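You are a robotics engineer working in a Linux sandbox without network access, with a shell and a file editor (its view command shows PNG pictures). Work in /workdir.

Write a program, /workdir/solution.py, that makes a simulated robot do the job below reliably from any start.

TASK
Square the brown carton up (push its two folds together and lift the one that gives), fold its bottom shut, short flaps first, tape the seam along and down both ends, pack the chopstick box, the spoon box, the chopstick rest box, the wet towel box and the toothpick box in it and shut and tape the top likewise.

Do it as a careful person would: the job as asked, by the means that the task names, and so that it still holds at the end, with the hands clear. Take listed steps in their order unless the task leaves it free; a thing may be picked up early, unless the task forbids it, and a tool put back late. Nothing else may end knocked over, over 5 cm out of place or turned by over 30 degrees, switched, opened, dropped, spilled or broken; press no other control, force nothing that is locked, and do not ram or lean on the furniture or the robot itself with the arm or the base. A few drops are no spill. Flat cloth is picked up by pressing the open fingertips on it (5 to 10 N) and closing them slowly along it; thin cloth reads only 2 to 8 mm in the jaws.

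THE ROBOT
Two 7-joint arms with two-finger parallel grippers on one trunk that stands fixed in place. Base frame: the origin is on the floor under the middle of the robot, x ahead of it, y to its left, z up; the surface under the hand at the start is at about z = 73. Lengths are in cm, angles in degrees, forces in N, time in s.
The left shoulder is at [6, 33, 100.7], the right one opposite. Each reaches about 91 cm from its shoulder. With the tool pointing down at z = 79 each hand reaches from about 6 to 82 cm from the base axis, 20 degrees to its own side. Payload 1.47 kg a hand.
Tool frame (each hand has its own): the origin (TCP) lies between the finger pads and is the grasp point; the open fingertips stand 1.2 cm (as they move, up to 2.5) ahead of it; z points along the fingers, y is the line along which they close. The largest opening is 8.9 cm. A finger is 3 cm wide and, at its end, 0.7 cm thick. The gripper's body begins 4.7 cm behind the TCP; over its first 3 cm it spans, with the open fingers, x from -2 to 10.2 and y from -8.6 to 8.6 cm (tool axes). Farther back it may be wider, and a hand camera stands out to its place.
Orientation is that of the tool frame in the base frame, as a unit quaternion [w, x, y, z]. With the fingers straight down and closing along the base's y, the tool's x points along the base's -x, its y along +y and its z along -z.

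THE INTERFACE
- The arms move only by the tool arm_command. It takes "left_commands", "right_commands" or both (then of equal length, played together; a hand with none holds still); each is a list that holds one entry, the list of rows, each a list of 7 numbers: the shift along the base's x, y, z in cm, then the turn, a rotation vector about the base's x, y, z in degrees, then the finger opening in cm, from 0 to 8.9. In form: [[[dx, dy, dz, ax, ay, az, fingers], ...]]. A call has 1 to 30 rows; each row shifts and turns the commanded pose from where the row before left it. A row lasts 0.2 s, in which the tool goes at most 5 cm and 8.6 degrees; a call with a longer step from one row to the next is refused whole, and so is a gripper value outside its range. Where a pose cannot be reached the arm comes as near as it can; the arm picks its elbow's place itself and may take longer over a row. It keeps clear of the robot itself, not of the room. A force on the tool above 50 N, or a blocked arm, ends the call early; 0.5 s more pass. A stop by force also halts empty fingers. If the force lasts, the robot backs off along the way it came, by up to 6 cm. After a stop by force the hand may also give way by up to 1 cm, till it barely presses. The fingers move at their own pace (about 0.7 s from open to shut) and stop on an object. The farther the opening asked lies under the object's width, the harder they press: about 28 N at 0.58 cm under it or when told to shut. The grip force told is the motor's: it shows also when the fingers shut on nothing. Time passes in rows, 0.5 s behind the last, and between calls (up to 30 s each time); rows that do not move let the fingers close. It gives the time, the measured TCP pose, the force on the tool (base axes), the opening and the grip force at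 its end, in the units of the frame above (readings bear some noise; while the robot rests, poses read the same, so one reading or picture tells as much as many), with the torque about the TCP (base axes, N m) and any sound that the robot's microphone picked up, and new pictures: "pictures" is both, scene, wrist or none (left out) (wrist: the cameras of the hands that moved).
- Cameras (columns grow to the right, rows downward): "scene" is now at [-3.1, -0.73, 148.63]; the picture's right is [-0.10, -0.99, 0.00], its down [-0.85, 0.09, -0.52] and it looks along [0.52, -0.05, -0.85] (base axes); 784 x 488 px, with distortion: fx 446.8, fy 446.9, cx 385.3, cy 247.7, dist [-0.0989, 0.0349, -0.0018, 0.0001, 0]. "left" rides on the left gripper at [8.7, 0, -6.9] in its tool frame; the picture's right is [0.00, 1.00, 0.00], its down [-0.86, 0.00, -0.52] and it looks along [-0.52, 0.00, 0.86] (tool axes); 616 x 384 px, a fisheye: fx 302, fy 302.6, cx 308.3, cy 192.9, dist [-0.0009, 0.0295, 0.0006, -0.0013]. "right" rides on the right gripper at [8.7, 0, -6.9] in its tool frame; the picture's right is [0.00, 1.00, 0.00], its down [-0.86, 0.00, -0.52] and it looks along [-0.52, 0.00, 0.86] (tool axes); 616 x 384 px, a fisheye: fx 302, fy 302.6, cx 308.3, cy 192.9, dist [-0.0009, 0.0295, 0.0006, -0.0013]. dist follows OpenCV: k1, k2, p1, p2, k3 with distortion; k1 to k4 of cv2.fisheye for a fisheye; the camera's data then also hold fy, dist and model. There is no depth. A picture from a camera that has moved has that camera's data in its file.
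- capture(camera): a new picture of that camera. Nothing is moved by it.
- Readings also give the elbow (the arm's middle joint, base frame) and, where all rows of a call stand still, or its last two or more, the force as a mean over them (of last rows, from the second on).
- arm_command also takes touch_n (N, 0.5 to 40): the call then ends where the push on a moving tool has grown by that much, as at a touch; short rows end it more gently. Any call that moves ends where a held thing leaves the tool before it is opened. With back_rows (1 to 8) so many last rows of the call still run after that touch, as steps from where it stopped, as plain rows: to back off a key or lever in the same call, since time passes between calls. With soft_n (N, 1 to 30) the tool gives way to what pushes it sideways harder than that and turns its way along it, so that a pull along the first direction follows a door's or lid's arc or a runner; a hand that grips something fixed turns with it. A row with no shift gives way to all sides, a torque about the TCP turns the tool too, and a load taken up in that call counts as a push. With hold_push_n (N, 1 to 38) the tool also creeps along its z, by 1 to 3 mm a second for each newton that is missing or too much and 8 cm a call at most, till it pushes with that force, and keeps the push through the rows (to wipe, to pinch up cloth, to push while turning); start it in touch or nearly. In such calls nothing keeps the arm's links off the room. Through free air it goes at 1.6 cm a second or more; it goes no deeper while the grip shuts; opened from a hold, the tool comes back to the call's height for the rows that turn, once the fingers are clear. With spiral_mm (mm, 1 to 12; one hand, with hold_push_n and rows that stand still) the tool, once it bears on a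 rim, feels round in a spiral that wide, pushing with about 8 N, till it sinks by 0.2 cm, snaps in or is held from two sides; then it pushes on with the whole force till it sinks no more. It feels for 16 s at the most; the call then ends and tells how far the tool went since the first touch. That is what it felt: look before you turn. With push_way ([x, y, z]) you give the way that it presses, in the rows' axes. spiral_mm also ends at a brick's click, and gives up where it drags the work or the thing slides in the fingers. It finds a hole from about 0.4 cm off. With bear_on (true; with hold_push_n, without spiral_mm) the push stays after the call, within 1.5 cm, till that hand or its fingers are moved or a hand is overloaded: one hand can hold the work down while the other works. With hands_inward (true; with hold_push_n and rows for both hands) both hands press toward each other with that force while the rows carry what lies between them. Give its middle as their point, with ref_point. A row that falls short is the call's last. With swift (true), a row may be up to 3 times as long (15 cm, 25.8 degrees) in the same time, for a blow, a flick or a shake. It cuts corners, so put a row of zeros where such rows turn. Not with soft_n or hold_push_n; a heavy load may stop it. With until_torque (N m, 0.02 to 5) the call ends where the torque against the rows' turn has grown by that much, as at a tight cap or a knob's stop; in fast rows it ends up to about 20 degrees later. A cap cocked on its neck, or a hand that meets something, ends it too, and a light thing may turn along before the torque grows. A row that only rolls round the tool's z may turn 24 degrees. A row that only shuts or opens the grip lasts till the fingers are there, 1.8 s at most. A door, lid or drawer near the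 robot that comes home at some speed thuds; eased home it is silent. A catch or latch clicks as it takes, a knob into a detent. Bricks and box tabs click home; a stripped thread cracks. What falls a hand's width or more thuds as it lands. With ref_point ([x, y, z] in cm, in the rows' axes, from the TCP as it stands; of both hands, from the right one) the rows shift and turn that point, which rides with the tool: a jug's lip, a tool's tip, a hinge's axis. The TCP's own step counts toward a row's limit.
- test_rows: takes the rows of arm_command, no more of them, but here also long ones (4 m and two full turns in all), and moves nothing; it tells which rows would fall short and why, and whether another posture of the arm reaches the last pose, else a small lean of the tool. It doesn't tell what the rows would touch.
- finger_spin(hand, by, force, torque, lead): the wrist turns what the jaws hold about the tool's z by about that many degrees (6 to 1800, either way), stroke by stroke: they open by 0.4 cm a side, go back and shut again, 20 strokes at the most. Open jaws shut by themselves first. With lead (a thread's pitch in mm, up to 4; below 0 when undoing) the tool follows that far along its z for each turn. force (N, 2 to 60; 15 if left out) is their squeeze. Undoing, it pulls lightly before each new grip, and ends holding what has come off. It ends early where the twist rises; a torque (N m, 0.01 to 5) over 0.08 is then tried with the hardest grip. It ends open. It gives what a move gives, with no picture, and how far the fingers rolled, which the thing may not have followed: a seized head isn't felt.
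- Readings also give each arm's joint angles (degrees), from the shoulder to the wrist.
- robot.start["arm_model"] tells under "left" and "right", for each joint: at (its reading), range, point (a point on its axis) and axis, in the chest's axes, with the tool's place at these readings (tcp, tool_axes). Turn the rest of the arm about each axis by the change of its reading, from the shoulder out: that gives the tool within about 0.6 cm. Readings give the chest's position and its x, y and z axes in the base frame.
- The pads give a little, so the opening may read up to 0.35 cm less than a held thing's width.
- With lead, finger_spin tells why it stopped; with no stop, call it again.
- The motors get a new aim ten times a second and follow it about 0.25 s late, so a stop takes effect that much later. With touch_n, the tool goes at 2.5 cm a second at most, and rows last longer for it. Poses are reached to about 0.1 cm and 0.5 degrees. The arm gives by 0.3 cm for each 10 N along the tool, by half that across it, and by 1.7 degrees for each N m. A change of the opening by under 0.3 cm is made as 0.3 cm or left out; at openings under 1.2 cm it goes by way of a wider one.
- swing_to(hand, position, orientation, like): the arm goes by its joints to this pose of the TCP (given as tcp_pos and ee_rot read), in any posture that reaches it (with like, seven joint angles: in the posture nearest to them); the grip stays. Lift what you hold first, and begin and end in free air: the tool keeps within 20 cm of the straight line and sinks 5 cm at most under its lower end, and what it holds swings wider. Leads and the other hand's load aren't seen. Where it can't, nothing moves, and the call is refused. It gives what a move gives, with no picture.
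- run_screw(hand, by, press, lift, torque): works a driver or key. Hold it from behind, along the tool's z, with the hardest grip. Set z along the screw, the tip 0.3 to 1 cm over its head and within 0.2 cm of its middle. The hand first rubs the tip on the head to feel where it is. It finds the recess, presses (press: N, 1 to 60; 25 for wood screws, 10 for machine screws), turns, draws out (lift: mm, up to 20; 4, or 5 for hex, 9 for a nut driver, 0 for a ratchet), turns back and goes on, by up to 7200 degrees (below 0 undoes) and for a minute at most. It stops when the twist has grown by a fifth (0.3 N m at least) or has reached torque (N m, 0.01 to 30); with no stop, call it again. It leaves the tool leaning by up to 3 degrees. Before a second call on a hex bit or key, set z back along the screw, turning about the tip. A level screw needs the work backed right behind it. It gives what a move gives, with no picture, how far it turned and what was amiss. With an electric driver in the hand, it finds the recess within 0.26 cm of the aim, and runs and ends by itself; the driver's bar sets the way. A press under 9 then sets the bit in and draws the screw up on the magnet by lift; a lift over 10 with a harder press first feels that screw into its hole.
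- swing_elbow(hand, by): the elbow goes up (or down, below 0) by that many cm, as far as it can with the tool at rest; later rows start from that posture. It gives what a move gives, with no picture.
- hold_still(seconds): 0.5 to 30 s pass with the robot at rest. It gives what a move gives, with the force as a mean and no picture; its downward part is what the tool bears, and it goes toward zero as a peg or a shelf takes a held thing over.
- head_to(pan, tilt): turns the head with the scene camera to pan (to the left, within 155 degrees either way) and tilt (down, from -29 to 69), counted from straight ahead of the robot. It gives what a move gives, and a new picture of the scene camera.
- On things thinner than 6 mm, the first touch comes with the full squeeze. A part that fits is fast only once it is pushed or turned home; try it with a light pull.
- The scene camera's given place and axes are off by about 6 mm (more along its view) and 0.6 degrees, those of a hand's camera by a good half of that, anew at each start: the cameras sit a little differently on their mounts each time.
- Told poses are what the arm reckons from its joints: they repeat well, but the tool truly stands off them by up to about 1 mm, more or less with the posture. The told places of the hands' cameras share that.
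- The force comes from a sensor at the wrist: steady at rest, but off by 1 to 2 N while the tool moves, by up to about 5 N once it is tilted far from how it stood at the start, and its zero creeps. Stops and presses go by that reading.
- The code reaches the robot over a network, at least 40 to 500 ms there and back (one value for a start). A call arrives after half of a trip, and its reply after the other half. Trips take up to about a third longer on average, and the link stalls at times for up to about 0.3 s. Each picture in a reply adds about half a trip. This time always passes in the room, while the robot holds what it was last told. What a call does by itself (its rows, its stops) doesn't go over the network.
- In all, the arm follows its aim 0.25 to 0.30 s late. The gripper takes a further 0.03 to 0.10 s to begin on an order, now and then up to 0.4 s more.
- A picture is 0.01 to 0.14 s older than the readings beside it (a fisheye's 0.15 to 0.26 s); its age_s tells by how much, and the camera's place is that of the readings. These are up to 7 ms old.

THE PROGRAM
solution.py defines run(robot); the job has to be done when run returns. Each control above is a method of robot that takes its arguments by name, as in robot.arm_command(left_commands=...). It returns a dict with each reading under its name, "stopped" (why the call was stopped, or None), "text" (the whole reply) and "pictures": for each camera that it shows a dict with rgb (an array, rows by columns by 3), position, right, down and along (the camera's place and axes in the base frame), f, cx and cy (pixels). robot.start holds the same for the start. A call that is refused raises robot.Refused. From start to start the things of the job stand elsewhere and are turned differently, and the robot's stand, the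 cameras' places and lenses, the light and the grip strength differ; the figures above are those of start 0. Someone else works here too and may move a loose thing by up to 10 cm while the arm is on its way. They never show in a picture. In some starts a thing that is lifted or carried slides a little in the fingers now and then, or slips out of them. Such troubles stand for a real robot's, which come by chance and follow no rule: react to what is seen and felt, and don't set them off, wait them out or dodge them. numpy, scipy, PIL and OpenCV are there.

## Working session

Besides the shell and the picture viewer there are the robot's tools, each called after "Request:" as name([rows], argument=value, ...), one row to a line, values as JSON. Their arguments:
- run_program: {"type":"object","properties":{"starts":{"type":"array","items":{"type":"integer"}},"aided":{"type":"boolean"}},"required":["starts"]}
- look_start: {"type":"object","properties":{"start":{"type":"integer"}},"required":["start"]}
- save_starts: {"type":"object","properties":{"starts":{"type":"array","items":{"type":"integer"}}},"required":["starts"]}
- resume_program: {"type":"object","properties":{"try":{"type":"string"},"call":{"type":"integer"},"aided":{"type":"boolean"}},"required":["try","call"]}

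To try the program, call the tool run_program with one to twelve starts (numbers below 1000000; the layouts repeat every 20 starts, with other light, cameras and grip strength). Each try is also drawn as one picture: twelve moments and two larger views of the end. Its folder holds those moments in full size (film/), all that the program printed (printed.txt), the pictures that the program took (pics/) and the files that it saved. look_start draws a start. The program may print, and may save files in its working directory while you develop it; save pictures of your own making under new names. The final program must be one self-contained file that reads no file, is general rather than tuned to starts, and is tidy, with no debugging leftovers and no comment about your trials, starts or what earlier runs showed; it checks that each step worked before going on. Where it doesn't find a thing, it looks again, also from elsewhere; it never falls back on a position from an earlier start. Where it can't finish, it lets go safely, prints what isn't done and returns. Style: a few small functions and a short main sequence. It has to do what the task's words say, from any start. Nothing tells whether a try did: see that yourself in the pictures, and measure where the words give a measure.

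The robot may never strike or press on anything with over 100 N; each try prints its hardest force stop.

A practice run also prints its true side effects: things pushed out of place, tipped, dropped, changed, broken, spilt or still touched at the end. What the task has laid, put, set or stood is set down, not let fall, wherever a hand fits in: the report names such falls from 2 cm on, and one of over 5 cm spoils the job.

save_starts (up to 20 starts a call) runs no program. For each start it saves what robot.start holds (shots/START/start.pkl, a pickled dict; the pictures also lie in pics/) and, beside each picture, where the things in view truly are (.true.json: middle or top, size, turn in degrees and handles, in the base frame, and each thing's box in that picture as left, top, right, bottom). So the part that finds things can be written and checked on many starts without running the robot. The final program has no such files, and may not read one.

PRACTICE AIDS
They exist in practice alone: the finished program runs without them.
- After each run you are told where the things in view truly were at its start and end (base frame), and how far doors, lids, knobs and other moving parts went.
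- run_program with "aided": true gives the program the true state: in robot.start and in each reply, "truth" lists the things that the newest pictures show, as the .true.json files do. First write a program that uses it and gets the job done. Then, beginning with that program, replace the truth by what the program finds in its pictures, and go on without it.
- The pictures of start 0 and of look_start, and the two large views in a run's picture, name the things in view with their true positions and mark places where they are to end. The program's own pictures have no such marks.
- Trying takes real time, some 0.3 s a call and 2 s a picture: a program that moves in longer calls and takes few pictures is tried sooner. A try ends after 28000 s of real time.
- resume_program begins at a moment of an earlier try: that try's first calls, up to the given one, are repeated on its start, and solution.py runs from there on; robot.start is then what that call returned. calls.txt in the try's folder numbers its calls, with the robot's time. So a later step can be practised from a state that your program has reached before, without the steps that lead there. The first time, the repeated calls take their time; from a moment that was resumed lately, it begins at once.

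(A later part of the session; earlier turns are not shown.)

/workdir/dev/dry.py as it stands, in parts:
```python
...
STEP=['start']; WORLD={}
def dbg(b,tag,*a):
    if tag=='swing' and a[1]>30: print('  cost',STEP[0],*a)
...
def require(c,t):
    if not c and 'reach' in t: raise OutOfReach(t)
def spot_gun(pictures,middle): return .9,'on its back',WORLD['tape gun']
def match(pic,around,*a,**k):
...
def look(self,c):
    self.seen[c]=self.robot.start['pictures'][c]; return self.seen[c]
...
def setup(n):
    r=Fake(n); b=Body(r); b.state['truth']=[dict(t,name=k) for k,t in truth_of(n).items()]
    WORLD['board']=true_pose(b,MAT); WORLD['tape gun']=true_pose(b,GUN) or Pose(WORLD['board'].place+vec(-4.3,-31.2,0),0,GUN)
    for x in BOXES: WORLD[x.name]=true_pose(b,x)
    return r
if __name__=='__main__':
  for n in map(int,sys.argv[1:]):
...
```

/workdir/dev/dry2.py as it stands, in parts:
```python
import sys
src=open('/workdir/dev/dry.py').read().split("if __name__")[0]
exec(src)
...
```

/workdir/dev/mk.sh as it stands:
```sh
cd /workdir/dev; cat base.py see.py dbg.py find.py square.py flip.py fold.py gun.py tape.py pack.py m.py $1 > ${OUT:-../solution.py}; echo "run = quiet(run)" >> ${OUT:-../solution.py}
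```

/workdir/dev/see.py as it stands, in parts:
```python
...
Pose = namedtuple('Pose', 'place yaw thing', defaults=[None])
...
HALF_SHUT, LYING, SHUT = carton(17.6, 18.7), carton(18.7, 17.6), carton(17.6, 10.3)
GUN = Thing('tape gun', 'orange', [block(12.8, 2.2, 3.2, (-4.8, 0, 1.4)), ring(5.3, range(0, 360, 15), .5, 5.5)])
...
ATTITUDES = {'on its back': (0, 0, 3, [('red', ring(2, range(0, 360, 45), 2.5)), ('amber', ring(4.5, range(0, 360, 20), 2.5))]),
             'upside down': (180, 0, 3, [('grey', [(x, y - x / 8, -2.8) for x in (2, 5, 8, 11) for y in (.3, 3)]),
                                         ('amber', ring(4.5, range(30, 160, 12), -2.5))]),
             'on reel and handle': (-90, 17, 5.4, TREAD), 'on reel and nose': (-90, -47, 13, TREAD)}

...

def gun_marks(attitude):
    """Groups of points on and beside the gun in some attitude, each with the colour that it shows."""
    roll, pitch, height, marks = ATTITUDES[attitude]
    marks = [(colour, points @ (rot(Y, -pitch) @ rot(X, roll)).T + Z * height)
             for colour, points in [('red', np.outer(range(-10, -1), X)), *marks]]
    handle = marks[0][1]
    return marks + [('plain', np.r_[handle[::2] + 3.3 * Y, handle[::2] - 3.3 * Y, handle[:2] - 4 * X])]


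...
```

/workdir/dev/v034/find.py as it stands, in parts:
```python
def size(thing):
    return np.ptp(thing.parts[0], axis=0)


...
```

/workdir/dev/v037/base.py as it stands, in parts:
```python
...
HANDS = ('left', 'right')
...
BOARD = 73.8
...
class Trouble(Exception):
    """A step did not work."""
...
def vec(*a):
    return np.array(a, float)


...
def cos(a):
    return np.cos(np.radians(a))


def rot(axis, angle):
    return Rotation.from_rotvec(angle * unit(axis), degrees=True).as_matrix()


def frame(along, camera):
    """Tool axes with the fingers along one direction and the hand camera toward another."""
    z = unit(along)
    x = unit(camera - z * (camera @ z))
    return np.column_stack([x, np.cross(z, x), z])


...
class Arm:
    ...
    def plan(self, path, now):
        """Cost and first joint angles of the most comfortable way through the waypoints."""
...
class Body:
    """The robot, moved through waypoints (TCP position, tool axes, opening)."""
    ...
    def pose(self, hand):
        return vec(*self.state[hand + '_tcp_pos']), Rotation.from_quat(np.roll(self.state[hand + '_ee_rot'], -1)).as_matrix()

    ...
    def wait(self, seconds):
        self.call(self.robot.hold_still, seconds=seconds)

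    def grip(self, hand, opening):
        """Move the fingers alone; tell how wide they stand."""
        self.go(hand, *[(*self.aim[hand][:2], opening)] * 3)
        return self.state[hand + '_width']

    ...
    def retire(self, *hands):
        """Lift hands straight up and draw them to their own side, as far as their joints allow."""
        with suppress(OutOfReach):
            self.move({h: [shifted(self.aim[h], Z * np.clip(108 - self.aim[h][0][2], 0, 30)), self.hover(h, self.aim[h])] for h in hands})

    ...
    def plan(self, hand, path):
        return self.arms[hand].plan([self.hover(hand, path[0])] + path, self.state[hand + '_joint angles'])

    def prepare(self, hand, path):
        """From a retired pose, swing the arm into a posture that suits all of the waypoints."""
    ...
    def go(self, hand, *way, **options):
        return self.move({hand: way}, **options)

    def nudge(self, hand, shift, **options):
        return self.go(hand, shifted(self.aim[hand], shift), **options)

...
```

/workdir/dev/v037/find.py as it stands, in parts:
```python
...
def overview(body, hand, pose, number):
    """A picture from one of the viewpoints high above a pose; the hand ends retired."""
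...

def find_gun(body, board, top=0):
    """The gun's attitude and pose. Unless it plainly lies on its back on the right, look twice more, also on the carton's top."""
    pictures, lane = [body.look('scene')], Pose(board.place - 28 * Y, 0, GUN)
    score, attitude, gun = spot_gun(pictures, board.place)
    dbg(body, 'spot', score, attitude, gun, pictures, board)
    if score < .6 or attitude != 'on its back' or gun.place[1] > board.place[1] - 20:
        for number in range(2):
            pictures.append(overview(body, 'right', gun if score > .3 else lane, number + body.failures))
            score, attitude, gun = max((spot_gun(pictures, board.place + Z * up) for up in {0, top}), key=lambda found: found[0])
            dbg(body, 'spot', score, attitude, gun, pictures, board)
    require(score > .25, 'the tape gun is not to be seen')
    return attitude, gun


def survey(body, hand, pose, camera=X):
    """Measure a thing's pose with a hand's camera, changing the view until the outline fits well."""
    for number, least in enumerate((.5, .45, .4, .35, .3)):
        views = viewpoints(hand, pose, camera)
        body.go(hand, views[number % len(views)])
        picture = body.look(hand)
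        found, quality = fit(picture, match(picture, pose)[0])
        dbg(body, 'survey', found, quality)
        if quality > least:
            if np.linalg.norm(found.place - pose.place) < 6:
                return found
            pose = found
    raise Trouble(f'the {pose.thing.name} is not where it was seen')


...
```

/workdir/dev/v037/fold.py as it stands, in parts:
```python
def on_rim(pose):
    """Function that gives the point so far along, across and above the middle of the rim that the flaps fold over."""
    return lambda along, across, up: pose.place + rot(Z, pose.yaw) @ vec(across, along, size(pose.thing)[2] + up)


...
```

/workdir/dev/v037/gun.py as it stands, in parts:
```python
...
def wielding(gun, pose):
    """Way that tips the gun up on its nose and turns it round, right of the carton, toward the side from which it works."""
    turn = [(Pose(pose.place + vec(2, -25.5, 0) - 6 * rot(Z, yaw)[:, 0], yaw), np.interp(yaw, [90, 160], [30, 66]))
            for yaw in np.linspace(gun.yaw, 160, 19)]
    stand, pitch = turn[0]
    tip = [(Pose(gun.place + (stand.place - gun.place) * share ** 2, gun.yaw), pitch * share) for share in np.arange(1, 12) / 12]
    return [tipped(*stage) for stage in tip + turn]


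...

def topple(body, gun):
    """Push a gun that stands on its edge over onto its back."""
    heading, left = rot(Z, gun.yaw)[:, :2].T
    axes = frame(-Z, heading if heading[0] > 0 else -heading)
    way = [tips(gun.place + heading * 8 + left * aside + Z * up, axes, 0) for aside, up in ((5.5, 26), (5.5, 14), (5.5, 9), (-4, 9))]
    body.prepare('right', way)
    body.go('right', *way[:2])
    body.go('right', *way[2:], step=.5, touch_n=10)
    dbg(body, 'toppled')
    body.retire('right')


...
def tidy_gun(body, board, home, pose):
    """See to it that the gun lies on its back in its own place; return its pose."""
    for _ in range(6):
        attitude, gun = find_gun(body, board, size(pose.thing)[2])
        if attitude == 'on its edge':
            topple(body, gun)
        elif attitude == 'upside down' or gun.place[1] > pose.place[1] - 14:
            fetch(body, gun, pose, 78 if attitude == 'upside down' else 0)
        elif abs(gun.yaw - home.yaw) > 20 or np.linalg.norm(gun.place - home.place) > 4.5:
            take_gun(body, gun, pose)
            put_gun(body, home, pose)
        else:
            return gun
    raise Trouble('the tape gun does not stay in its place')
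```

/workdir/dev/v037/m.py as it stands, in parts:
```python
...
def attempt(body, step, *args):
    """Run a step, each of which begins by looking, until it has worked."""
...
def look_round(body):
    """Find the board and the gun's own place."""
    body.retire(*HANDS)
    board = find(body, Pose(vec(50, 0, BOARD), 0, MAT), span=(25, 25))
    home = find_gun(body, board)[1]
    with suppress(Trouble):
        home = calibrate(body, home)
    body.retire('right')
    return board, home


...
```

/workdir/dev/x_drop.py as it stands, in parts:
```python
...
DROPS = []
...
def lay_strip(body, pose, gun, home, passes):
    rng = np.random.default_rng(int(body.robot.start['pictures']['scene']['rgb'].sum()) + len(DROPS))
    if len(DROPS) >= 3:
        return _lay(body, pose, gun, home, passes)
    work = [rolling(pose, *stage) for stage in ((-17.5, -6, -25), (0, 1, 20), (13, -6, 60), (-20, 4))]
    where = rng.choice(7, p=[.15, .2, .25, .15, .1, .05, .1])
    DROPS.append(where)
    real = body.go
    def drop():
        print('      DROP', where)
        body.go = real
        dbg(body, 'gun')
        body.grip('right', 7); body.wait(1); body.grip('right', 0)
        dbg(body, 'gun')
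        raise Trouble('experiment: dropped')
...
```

```bash
cd /workdir/dev; python3 - <<'EOF'
s=open('gun.py').read()
a=s.index("def topple(")
s=s[:a]+'''def shift_gun(body, stages):
    """Take the gun by its handle as it lies, lead it through stages (place, yaw, pitch, roll) and set it down at the last."""
    turns = [rot(Z, yaw) @ rot(Y, -pitch) @ rot(X, roll) for _, yaw, pitch, roll in stages]

    def way(camera, lean):
        _, yaw, pitch, _ = stages[0]
        axes = rot(Z, yaw) @ rot(Y, -max(pitch, 0) - camera * lean) @ frame(-Z, X * camera)
        held = [(stage[0] - 4 * turn[:, 0], turn @ turns[0].T @ axes, 0) for stage, turn in zip(stages, turns)]
        return [(held[0][0] - axes[:, 2] * back, axes, 7.5) for back in (20, 0)] + held[1:]

    grips = [(camera, lean) for camera in (1, -1) for lean in (0, 20, 38)]
    way = way(*min(grips, key=lambda grip: body.plan('right', way(*grip))[0] - 8 * grip[0] + grip[1] / 2))
    body.prepare('right', way)
    body.go('right', way[0])
    body.go('right', way[1], step=.6, touch_n=5)
    require(1.7 < body.grip('right', 0) < 3.9, 'the handle is not in the jaws')
    dbg(body, 'gun')
    body.go('right', *way[2:-1], step=1.5, turn=5, holding=True)
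    dbg(body, 'gun')
    body.go('right', way[-1], step=.4, touch_n=6)
    dbg(body, 'shifted', body.aim['right'][0][2] - way[-1][0][2])
    body.grip('right', 5.5)
    body.nudge('right', body.aim['right'][1][:, 2] * -7, step=1)
    body.retire('right')


def tidy_gun(body, board, home, pose):
    """See to it that the gun lies on its back in its own place, bringing it there first and then rolling it; return its pose."""
    for _ in range(8):
        attitude, gun = find_gun(body, board, pose)
        roll, pitch, height, _ = ATTITUDES[attitude]
        astray = np.linalg.norm(gun.place - home.place) + abs(gun.yaw - home.yaw) / 8
        if roll == 0 and astray < 6:
            return gun
        if roll == 0 or astray > 12:
            yaw = home.yaw if abs(gun.yaw) < 110 else 30 * np.sign(gun.yaw)
            level = max(gun.place[2], BOARD + size(pose.thing)[2] * (gun.place[1] > pose.place[1] - 13))
            start, clear = [vec(*place[:2], level + 22) for place in (gun.place, pose.place - 32 * Y)]
            places = [.85 * start + .15 * clear, clear, clear, home.place + Z * 20, home.place + Z * (height - 1)]
            stages = [(place, turn, pitch, roll) for place, turn in zip(places, (gun.yaw, gun.yaw, yaw, yaw, yaw))]
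        elif roll == 180:
            stages = [(home.place + Z * up, home.yaw, -47, turn) for up, turn in ((17.5, 180), (17.5, 275), (12, 275))]
        else:
            stages = [(home.place + Z * up, home.yaw, 0, turn) for up, turn in ((9.5, -80), (9.5, -45), (6.5, -45))]
        shift_gun(body, [(gun.place + Z * height, gun.yaw, pitch, roll), *stages])
    raise Trouble('the tape gun does not stay in its place')
'''
s=s.replace("vec(2, -25.5, 0)","vec(2, -27, 0)")
open('gun.py','w').write(s)
s=open('find.py').read()
a=s.index("def find_gun("); b=s.index("def survey(")
s=s[:a]+'''def find_gun(body, board, pose):
    """The gun's attitude and pose. Unless it plainly lies on its back on the right, look twice more, also on the carton's top."""
    table, top = (board.place + X * 10, (32, 58)), (on_rim(pose)(0, 0, 0), (16, 20))
    pictures, lane = [body.look('scene')], Pose(board.place + vec(8, -28, 0), 0, GUN)
    score, attitude, gun = spot_gun(pictures, *table)
    dbg(body, 'spot', score, attitude, gun, pictures, board)
    if score < .6 or attitude != 'on its back' or gun.place[1] > board.place[1] - 20:
        for number in range(2):
            pictures.append(overview(body, 'right', gun if score > .5 else lane, number + body.failures))
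            pictures[0] = body.look('scene')
            score, attitude, gun = max((spot_gun(pictures, *level) for level in (table, top)), key=lambda found: found[0])
            dbg(body, 'spot', score, attitude, gun, pictures, board)
    require(score > .3, 'the tape gun is not to be seen')
    return attitude, gun


'''+s[b:]
open('find.py','w').write(s)
s=open('m.py').read()
s=s.replace("find_gun(body, board)[1]","find_gun(body, board, board)[1]")
open('m.py','w').write(s)
s=open('dry.py').read()
s=s.replace("def spot_gun(pictures,middle): return .9,'on its back',WORLD['tape gun']","def spot_gun(pictures,middle,span): return .9,WORLD.get('att','on its back'),WORLD['tape gun']")
open('dry.py','w').write(s)
EOF
cat > dry3.py <<'EOF'
import sys; args=sys.argv[1:]; sys.argv=['x']
exec(open('/workdir/dev/dry.py').read().replace("if __name__=='__main__':","if 0:"))
_shift=shift_gun
class Done(Exception): pass
def shift_gun(body,stages):
    _shift(body,stages); raise Done
_min=min
def min(*a,**k):
    r=_min(*a,**k)
    if 'key' in k and isinstance(r,tuple) and len(r)==2: print('      grip',r,round(k['key'](r)))
    return r
for n in map(int,args):
    r=setup(n); body=Body(r); body.retire(*HANDS); board=WORLD['board']; home=WORLD['tape gun']
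    place=np.clip(vec(53,0,BOARD),board.place-[7,6,0],board.place+[7.5,5,0]); pose=Pose(place,1.1*place[1],HALF_SHUT)
    print('layout',n,board.place,place)
    for att,off,yaw in [('on reel and handle',None,0),('on reel and nose',None,30),('on reel and nose',None,-30),('upside down',None,0),('upside down',None,30),
        ('on its back',(8,-36,0),104),('on its back',(23,-26,0),130),('on reel and handle',(21,-27,0),164),('on reel and handle',(18,-30,0),-170),('on reel and nose',(5,-22,0),110),('on reel and nose',(0,-5,18.7),86),('upside down',(0,-18,0),80),('on its back',(15,-30,0),20)]:
        WORLD['att']=att; WORLD['tape gun']=Pose(home.place if off is None else place+off,yaw,GUN); STEP[0]=f'{att} {off} {yaw}'
        print('   ',STEP[0])
        def find_gun(*a): return att,WORLD['tape gun']
        try: attempt.__globals__['x']=tidy_gun(body,board,home,pose)
        except Done: pass
        except Trouble as t: print('  TROUBLE',t); body.retire(*HANDS)
EOF
python3 dry3.py 0 1 19 | cut -c1-200
```

```text
layout 0 [44.1  1.1 73.8] [51.6  0.  73.8]
    on reel and handle None 0
      grip (1, 0) 18
    on reel and nose None 30
      grip (-1, 38) 50
    on reel and nose None -30
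      grip (1, 0) 45
  cost on reel and nose None -30 right 52.7 [ 54. -42. -19. 112. -14. 108.  65.]
  ! on reel and nose None -30 right ['call:134', 'shift_gun:856'] [ 36.4 -29.6  85.6] [ 26. -42. -42. 178. -75.  17.  69.] 0.0 11 3 125.0
  ! on reel and nose None -30 right ['call:134', 'shift_gun:858'] [ 35.8 -30.1  81.4] [  51.  -69. -119.  162. -171.   -1.  114.] 0.0 1 4 109.0
  ! on reel and nose None -30 right ['call:134', 'grip:160'] [ 35.8 -30.1  80.3] [  52.  -70. -122.  161. -172.    0.  111.] 0.0 0 3 108.0
  ! on reel and nose None -30 right ['call:134', 'nudge:241'] [ 35.2 -30.5  80.7] [  50.  -69. -121.  161. -172.   -2.  111.] 0.0 2 3 109.0
  ! on reel and nose None -30 right ['call:134', 'retire:171'] [ 40.2 -22.2 121.1] [  -6.  -34.   -5.  123. -132.  -51.  171.] 0.0 7 4 128.0
    upside down None 0
      grip (1, 0) 14
    upside down None 30
      grip (1, 0) 11
    on its back (8, -36, 0) 104
      grip (1, 0) 13
    on its back (23, -26, 0) 130
      grip (-1, 20) 37
  ! on its back (23, -26, 0) 130 right ['call:134', 'shift_gun:858'] [ 36.3 -32.1  76.6] [-45.  10.  50. 146. -21.  48. 173.] 0.0 4 2 129.0
  ! on its back (23, -26, 0) 130 right ['call:134', 'grip:160'] [ 36.3 -32.1  75.8] [-37.  11.  42. 146. -21.  47. 173.] 0.0 1 2 129.0
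  ! on its back (23, -26, 0) 130 right ['call:134', 'nudge:241'] [ 36.6 -31.9  76.7] [-39.   9.  45. 146. -20.  48. 172.] 0.0 3 3 129.0
    on reel and handle (21, -27, 0) 164
      grip (-1, 20) 37
    on reel and handle (18, -30, 0) -170
      grip (-1, 20) 37
    on reel and nose (5, -22, 0) 110
      grip (1, 0) 1
    on reel and nose (0, -5, 18.7) 86
      grip (1, 20) 27
    upside down (0, -18, 0) 80
      grip (1, 0) 10
    on its back (15, -30, 0) 20
      grip (1, 0) 7
layout 1 [65.9  1.  73.8] [58.9  0.  73.8]
    on reel and handle None 0
      grip (1, 0) 1
    on reel and nose None 30
      grip (1, 0) 7
    on reel and nose None -30
      grip (1, 0) 16
    upside down None 0
      grip (1, 20) 18
    upside down None 30
      grip (1, 20) 16
    on its back (8, -36, 0) 104
      grip (1, 0) 5
    on its back (23, -26, 0) 130
      grip (-1, 38) 44
  ! on its back (23, -26, 0) 130 right ['call:134', 'retire:171'] [ 61.7 -30.  108. ] [ 19.  51. -29.  33.   1. 131. 141.] 5.6 3 34 116.0
    on reel and handle (21, -27, 0) 164
      grip (-1, 38) 43
  ! on reel and handle (21, -27, 0) 164 right ['call:134', 'retire:171'] [ 25.7 -28.8 119.3] [ 32. -30.  -9. 104.  -7. 126. 173.] 0.0 5 2 129.0
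    on reel and handle (18, -30, 0) -170
      grip (-1, 38) 44
    on reel and nose (5, -22, 0) 110
      grip (1, 0) 1
    on reel and nose (0, -5, 18.7) 86
      grip (1, 38) 24
    upside down (0, -18, 0) 80
      grip (1, 0) 2
    on its back (15, -30, 0) 20
      grip (1, 0) 0
layout 19 [ 40.4 -10.7  73.8] [47.9 -5.7 73.8]
    on reel and handle None 0
      grip (1, 0) 24
  cost on reel and handle None 0 right 31.8 [ 35. -46.  -9. 121. -14.  89.  26.]
    on reel and nose None 30
      grip (-1, 38) 50
    on reel and nose None -30
      grip (-1, 38) 51
    upside down None 0
      grip (1, 0) 14
    upside down None 30
      grip (1, 0) 11
    on its back (8, -36, 0) 104
      grip (1, 0) 17
    on its back (23, -26, 0) 130
      grip (1, 0) 16
    on reel and handle (21, -27, 0) 164
      grip (-1, 20) 40
  ! on reel and handle (21, -27, 0) 164 right ['call:134', 'retire:171'] [ 29.4 -27.3 119. ] [-150.   37.  172.  111.   -6.  109.  172.] 0.0 5 3 127.0
    on reel and handle (18, -30, 0) -170
      grip (-1, 20) 43
    on reel and nose (5, -22, 0) 110
      grip (1, 0) 3
    on reel and nose (0, -5, 18.7) 86
      grip (1, 0) 6
  ! on reel and nose (0, -5, 18.7) 86 right ['call:134', 'shift_gun:852'] [ 47.7 -13.4 128.4] [ 24.  26.   3.  22.  -2. 131. -60.] 0.1 37 25 125.0
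  ! on reel and nose (0, -5, 18.7) 86 right ['call:134', 'shift_gun:853'] [ 47.7 -13.4 110.8] [ 53.  82.  29.  -1. -69. 153. -91.] 18.5 3 2 100.0
  ! on reel and nose (0, -5, 18.7) 86 right ['call:134', 'shift_gun:853'] [ 47.7 -13.4 108.4] [ 61.  93.  32.  -1. -79. 151. -99.] 24.8 3 2 95.0
  ! on reel and nose (0, -5, 18.7) 86 right ['call:134', 'grip:160'] [ 47.7 -13.4 108.4] [  65.   96.   33.   -1.  -83.  151. -102.] 27.7 1 2 93.0
  ! on reel and nose (0, -5, 18.7) 86 right ['call:134', 'shift_gun:856'] [ 47.7 -14.  109.7] [  64.   93.   34.   -1.  -84.  150. -101.] 27.0 3 2 95.0
  ! on reel and nose (0, -5, 18.7) 86 right ['call:134', 'shift_gun:856'] [ 37.5 -40.4 104. ] [ -37.   15. -145.   -1. -129.  135. -173.] 47.7 186 2 130.0
  ! on reel and nose (0, -5, 18.7) 86 right ['call:134', 'shift_gun:858'] [ 33.4 -41.9  95.9] [ 173. -114. -139.   -1.  -76.  146.  -88.] 30.0 55 2 85.0
  ! on reel and nose (0, -5, 18.7) 86 right ['call:134', 'grip:160'] [ 33.4 -41.9  88.7] [ 173. -114. -158.   -1.  -59.  171.  -68.] 12.2 0 2 84.0
  ! on reel and nose (0, -5, 18.7) 86 right ['call:134', 'nudge:241'] [ 33.4 -41.9  95.7] [ 173. -114. -163.   -1.  -64.  175.  -71.] 16.2 1 2 84.0
  ! on reel and nose (0, -5, 18.7) 86 right ['call:134', 'retire:171'] [ 30.7 -30.  116.8] [ 173. -108. -173.   -1.  -98.  176. -113.] 33.1 6 2 87.0
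    upside down (0, -18, 0) 80
      grip (1, 0) 17
    on its back (15, -30, 0) 20
      grip (1, 0) 10
```

```bash
cd /workdir/dev; python3 - <<'EOF'
s=open('gun.py').read()
a=s.index("def shift_gun(")
s=s[:a]+'''def shift_gun(body, stages):
    """Take the gun by its handle as it lies, lead it through stages (its place and axes) and set it down at the last."""
    lying = stages[0][1]
    heading, pitch = lying[:, 0], np.degrees(np.arcsin(max(lying[2, 0], 0)))

    def way(camera, lean):
        axes = rot(np.cross(heading, Z), pitch + camera * lean) @ frame(-Z, heading * camera)
        held = [(place - 4 * turn[:, 0], turn @ lying.T @ axes, 0) for place, turn in stages]
        return [(held[0][0] - axes[:, 2] * back, axes, 7.5) for back in (13, 0)] + held[1:]

    grips = [(camera, lean) for camera in (1, -1) for lean in (0, 20, 38)]
    way = way(*min(grips, key=lambda grip: body.plan('right', way(*grip))[0] - 8 * grip[0] + grip[1] / 2))
    body.prepare('right', way)
    body.go('right', way[0])
    body.go('right', way[1], step=.6, touch_n=5)
    require(1.7 < body.grip('right', 0) < 3.9, 'the handle is not in the jaws')
    dbg(body, 'gun')
    body.go('right', *way[2:-1], step=1.5, turn=5, holding=True)
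    dbg(body, 'gun')
    body.go('right', way[-1], step=.4, touch_n=6)
    dbg(body, 'shifted', body.aim['right'][0][2] - way[-1][0][2])
    body.grip('right', 5.5)
    body.nudge('right', body.aim['right'][1][:, 2] * -7, step=1)
    body.retire('right')


def tidy_gun(body, board, home, pose):
    """See to it that the gun lies on its back in its own place, bringing it there first and then rolling it; return its pose."""
    for _ in range(8):
        attitude, gun = find_gun(body, board, pose)
        roll, pitch, height, _ = ATTITUDES[attitude]
        astray = np.linalg.norm(gun.place - home.place) + abs(gun.yaw - home.yaw) / 8
        if roll == 0 and astray < 6:
            return gun
        if roll == 0 or astray > 12:
            yaw = home.yaw if abs(gun.yaw) < 110 else 30 * np.sign(gun.yaw)
            level = max(gun.place[2], BOARD + size(pose.thing)[2] * (gun.place[1] > pose.place[1] - 13))
            start, clear = [vec(*place[:2], level + 22) for place in (gun.place, pose.place - 32 * Y)]
            places = [.85 * start + .15 * clear, clear, clear, home.place + Z * 20, home.place + Z * (height - 1)]
            stages = [(place, gun_axes(turn, pitch, roll)) for place, turn in zip(places, (gun.yaw, gun.yaw, yaw, yaw, yaw))]
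        elif roll == 180:
            stages = [(home.place + Z * up, gun_axes(0, -47, turn)) for up, turn in ((17.5, 180), (17.5, 275), (12, 275))]
        else:
            stages = [(home.place + Z * (height * cos(tip) + up), rot(Z, pitch) @ rot(X, tip) @ gun_axes(0, pitch, roll))
                      for up, tip in ((1, 0), (3.5, 45), (1, 45))]
        shift_gun(body, [(gun.place + Z * height, gun_axes(gun.yaw, pitch, roll)), *stages])
    raise Trouble('the tape gun does not stay in its place')
'''
open('gun.py','w').write(s)
s=open('see.py').read()
s=s.replace('''def gun_marks(attitude):''','''def gun_axes(yaw, pitch, roll):
    return rot(Z, yaw) @ rot(Y, -pitch) @ rot(X, roll)


def gun_marks(attitude):''').replace("points @ (rot(Y, -pitch) @ rot(X, roll)).T + Z * height)\n             for","points @ gun_axes(0, pitch, roll).T + Z * height) for")
open('see.py','w').write(s)
s=open('x_drop.py').read()
s=s.replace("body.grip('right', 7); body.wait(1)","body.grip('right', float(rng.choice([3, 3.5, 7]))); body.wait(1.5)").replace("p=[.15, .2, .25, .15, .1, .05, .1]","p=[.15, .2, .3, .23, .06, .0, .06]").replace("len(DROPS) >= 3","len(DROPS) >= 4")
open('x_drop.py','w').write(s)
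EOF
python3 dry3.py 0 19 | cut -c1-170 | grep -v 'retire:'; ONLY=seal python3 dry.py 0 1 8 13 16 19 | cut -c1-170
```

```text
layout 0 [44.1  1.1 73.8] [51.6  0.  73.8]
    on reel and handle None 0
      grip (1, 0) 21
    on reel and nose None 30
      grip (1, 0) 26
  cost on reel and nose None 30 right 33.8 [-24. -42.  19. 112.  13. 108. -36.]
  ! on reel and nose None 30 right ['call:134', 'nudge:241'] [ 33.8 -31.9  89.6] [-27. -53.   5. 179.  62.  52. -17.] 0.0 4 2 123.0
    on reel and nose None -30
      grip (1, 0) 23
  cost on reel and nose None -30 right 31.5 [-45. -48.  26. 111.  21. 113.  12.]
  ! on reel and nose None -30 right ['call:134', 'nudge:241'] [ 33.3 -32.4  90.3] [-41. -56.  15. 178.  66.  64. -20.] 0.0 3 3 121.0
    upside down None 0
      grip (1, 0) 12
    upside down None 30
      grip (1, 0) 11
    on its back (8, -36, 0) 104
      grip (1, 0) 13
    on its back (23, -26, 0) 130
      grip (1, 0) 12
  ! on its back (23, -26, 0) 130 right ['call:134', 'shift_gun:855'] [ 77.2 -29.1  89.8] [   3.   67.    0.   24.   -0.   88. -127.] 0.1 32 27 107.0
    on reel and handle (21, -27, 0) 164
      grip (-1, 20) 37
    on reel and handle (18, -30, 0) -170
      grip (-1, 20) 37
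    on reel and nose (5, -22, 0) 110
      grip (1, 0) 1
    on reel and nose (0, -5, 18.7) 86
      grip (1, 0) 2
    upside down (0, -18, 0) 80
      grip (1, 0) 9
    on its back (15, -30, 0) 20
      grip (1, 0) 6
layout 19 [ 40.4 -10.7  73.8] [47.9 -5.7 73.8]
    on reel and handle None 0
      grip (1, 0) 24
  cost on reel and handle None 0 right 31.7 [-41. -55.  24. 120.  26.  95. -18.]
  ! on reel and handle None 0 right ['call:134', 'shift_gun:856'] [ 29.9 -41.9  85.9] [-39. -54.  22. 179.  37.  43. -49.] 0.1 3 2 122.0
    on reel and nose None 30
      grip (1, 0) 18
    on reel and nose None -30
      grip (1, 0) 15
    upside down None 0
      grip (1, 0) 13
    upside down None 30
      grip (1, 0) 11
    on its back (8, -36, 0) 104
      grip (1, 0) 19
    on its back (23, -26, 0) 130
      grip (1, 0) 14
    on reel and handle (21, -27, 0) 164
      grip (-1, 20) 40
    on reel and handle (18, -30, 0) -170
      grip (-1, 20) 42
  ! on reel and handle (18, -30, 0) -170 right ['call:134', 'shift_gun:859'] [ 34.1 -39.5  92.9] [ 148.   33. -163.  152.   11.   64. -173.] 0.0 4 2 128.0
  ! on reel and handle (18, -30, 0) -170 right ['call:134', 'shift_gun:859'] [ 32.8 -40.   92.6] [ 151.   35. -167.  154.    9.   64. -173.] 0.0 4 2 128.0
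  ! on reel and handle (18, -30, 0) -170 right ['call:134', 'shift_gun:861'] [ 32.8 -40.   92.2] [ 151.   35. -167.  154.    9.   63. -173.] 0.0 1 2 128.0
  ! on reel and handle (18, -30, 0) -170 right ['call:134', 'shift_gun:861'] [ 32.8 -40.   77. ] [ 147.    9. -161.  165.    9.   26. -171.] 0.0 1 4 130.0
  ! on reel and handle (18, -30, 0) -170 right ['call:134', 'grip:160'] [ 32.8 -40.   77. ] [ 147.    9. -161.  165.    9.   26. -171.] 0.0 0 4 130.0
  ! on reel and handle (18, -30, 0) -170 right ['call:134', 'nudge:241'] [ 32.8 -40.   77.9] [ 148.   11. -161.  165.    9.   29. -172.] 0.0 2 3 130.0
    on reel and nose (5, -22, 0) 110
      grip (1, 0) 5
    on reel and nose (0, -5, 18.7) 86
      grip (1, 0) 5
    upside down (0, -18, 0) 80
      grip (1, 0) 14
    on its back (15, -30, 0) 20
      grip (1, 0) 11
layout 0
  cost seal HALF_SHUT right 31.9 [-49. -61.  25. 123.  34.  93. -24.]
  cost seal SHUT right 36.1 [ 14. -48.   1. 125.  -5.  80.  15.]
The carton is packed and taped.
                                                                                                                                                                          
   4 s
layout 1
  cost seal HALF_SHUT right 31.2 [-49. -61.  25. 123.  34.  93. -24.]
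  cost seal SHUT right 38.5 [ 24. -48.  -3. 125. -11.  81.  21.]
The carton is packed and taped.
                                                                                                                                                                          
   4 s
layout 8
  cost seal HALF_SHUT right 36.5 [ 14. -48.   1. 125.  -5.  80.  15.]
  cost seal SHUT right 39.6 [ 14. -48.   1. 125.  -5.  80.  15.]
The carton is packed and taped.
                                                                                                                                                                          
   4 s
layout 13
  cost seal HALF_SHUT right 36.1 [  5. -48.   6. 125.   0.  80.  10.]
  cost seal SHUT right 37.3 [-13. -50.  14. 125.  11.  81.  -0.]
The carton is packed and taped.
                                                                                                                                                                          
   4 s
layout 16
  ! look_round  right ['call:134', 'retire:171'] [ 30.  -27.1 119. ] [   3.  -38.    6.  112.    4.  106. -171.] 0.0 4 4 127.0
  cost seal HALF_SHUT right 34.2 [ 13. -48.   2. 125.  -5.  80.  15.]
  cost seal SHUT right 37.2 [ 13. -48.   2. 125.  -5.  80.  15.]
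The carton is packed and taped.
                                                                                                                                                                          
   4 s
layout 19
  cost seal HALF_SHUT right 39.0 [  5. -48.   5. 125.   0.  80.  10.]
  cost seal SHUT right 42.7 [ -9. -50.  12. 125.   9.  81.   1.]
  ! seal SHUT right ['call:134', 'lay_strip:986'] [ 44.8 -33.8  93.2] [   4.  -20.    1.  179. -167.   69.   21.] 0.2 11 2 130.0
  ! seal SHUT right ['call:134', 'tape:930'] [ 44.8 -32.4  93.2] [   8.  -20.    2.  179. -162.   70.   20.] 0.0 5 2 130.0
  ! seal SHUT right ['call:134', 'nudge:241'] [ 44.9 -30.1  93.2] [  14.  -18.    5.  178. -154.   71.   18.] 0.0 3 3 130.0
  ! seal SHUT right ['call:134', 'roll:920'] [ 44.9 -30.1  94.7] [  13.  -24.    4.  178. -154.   66.   16.] 0.0 3 3 130.0
The carton is packed and taped.
                                                                                                                                                                          
   4 s
```

```bash
cd /workdir/dev; sh mk.sh x_drop.py
```

```text
(no output)
```

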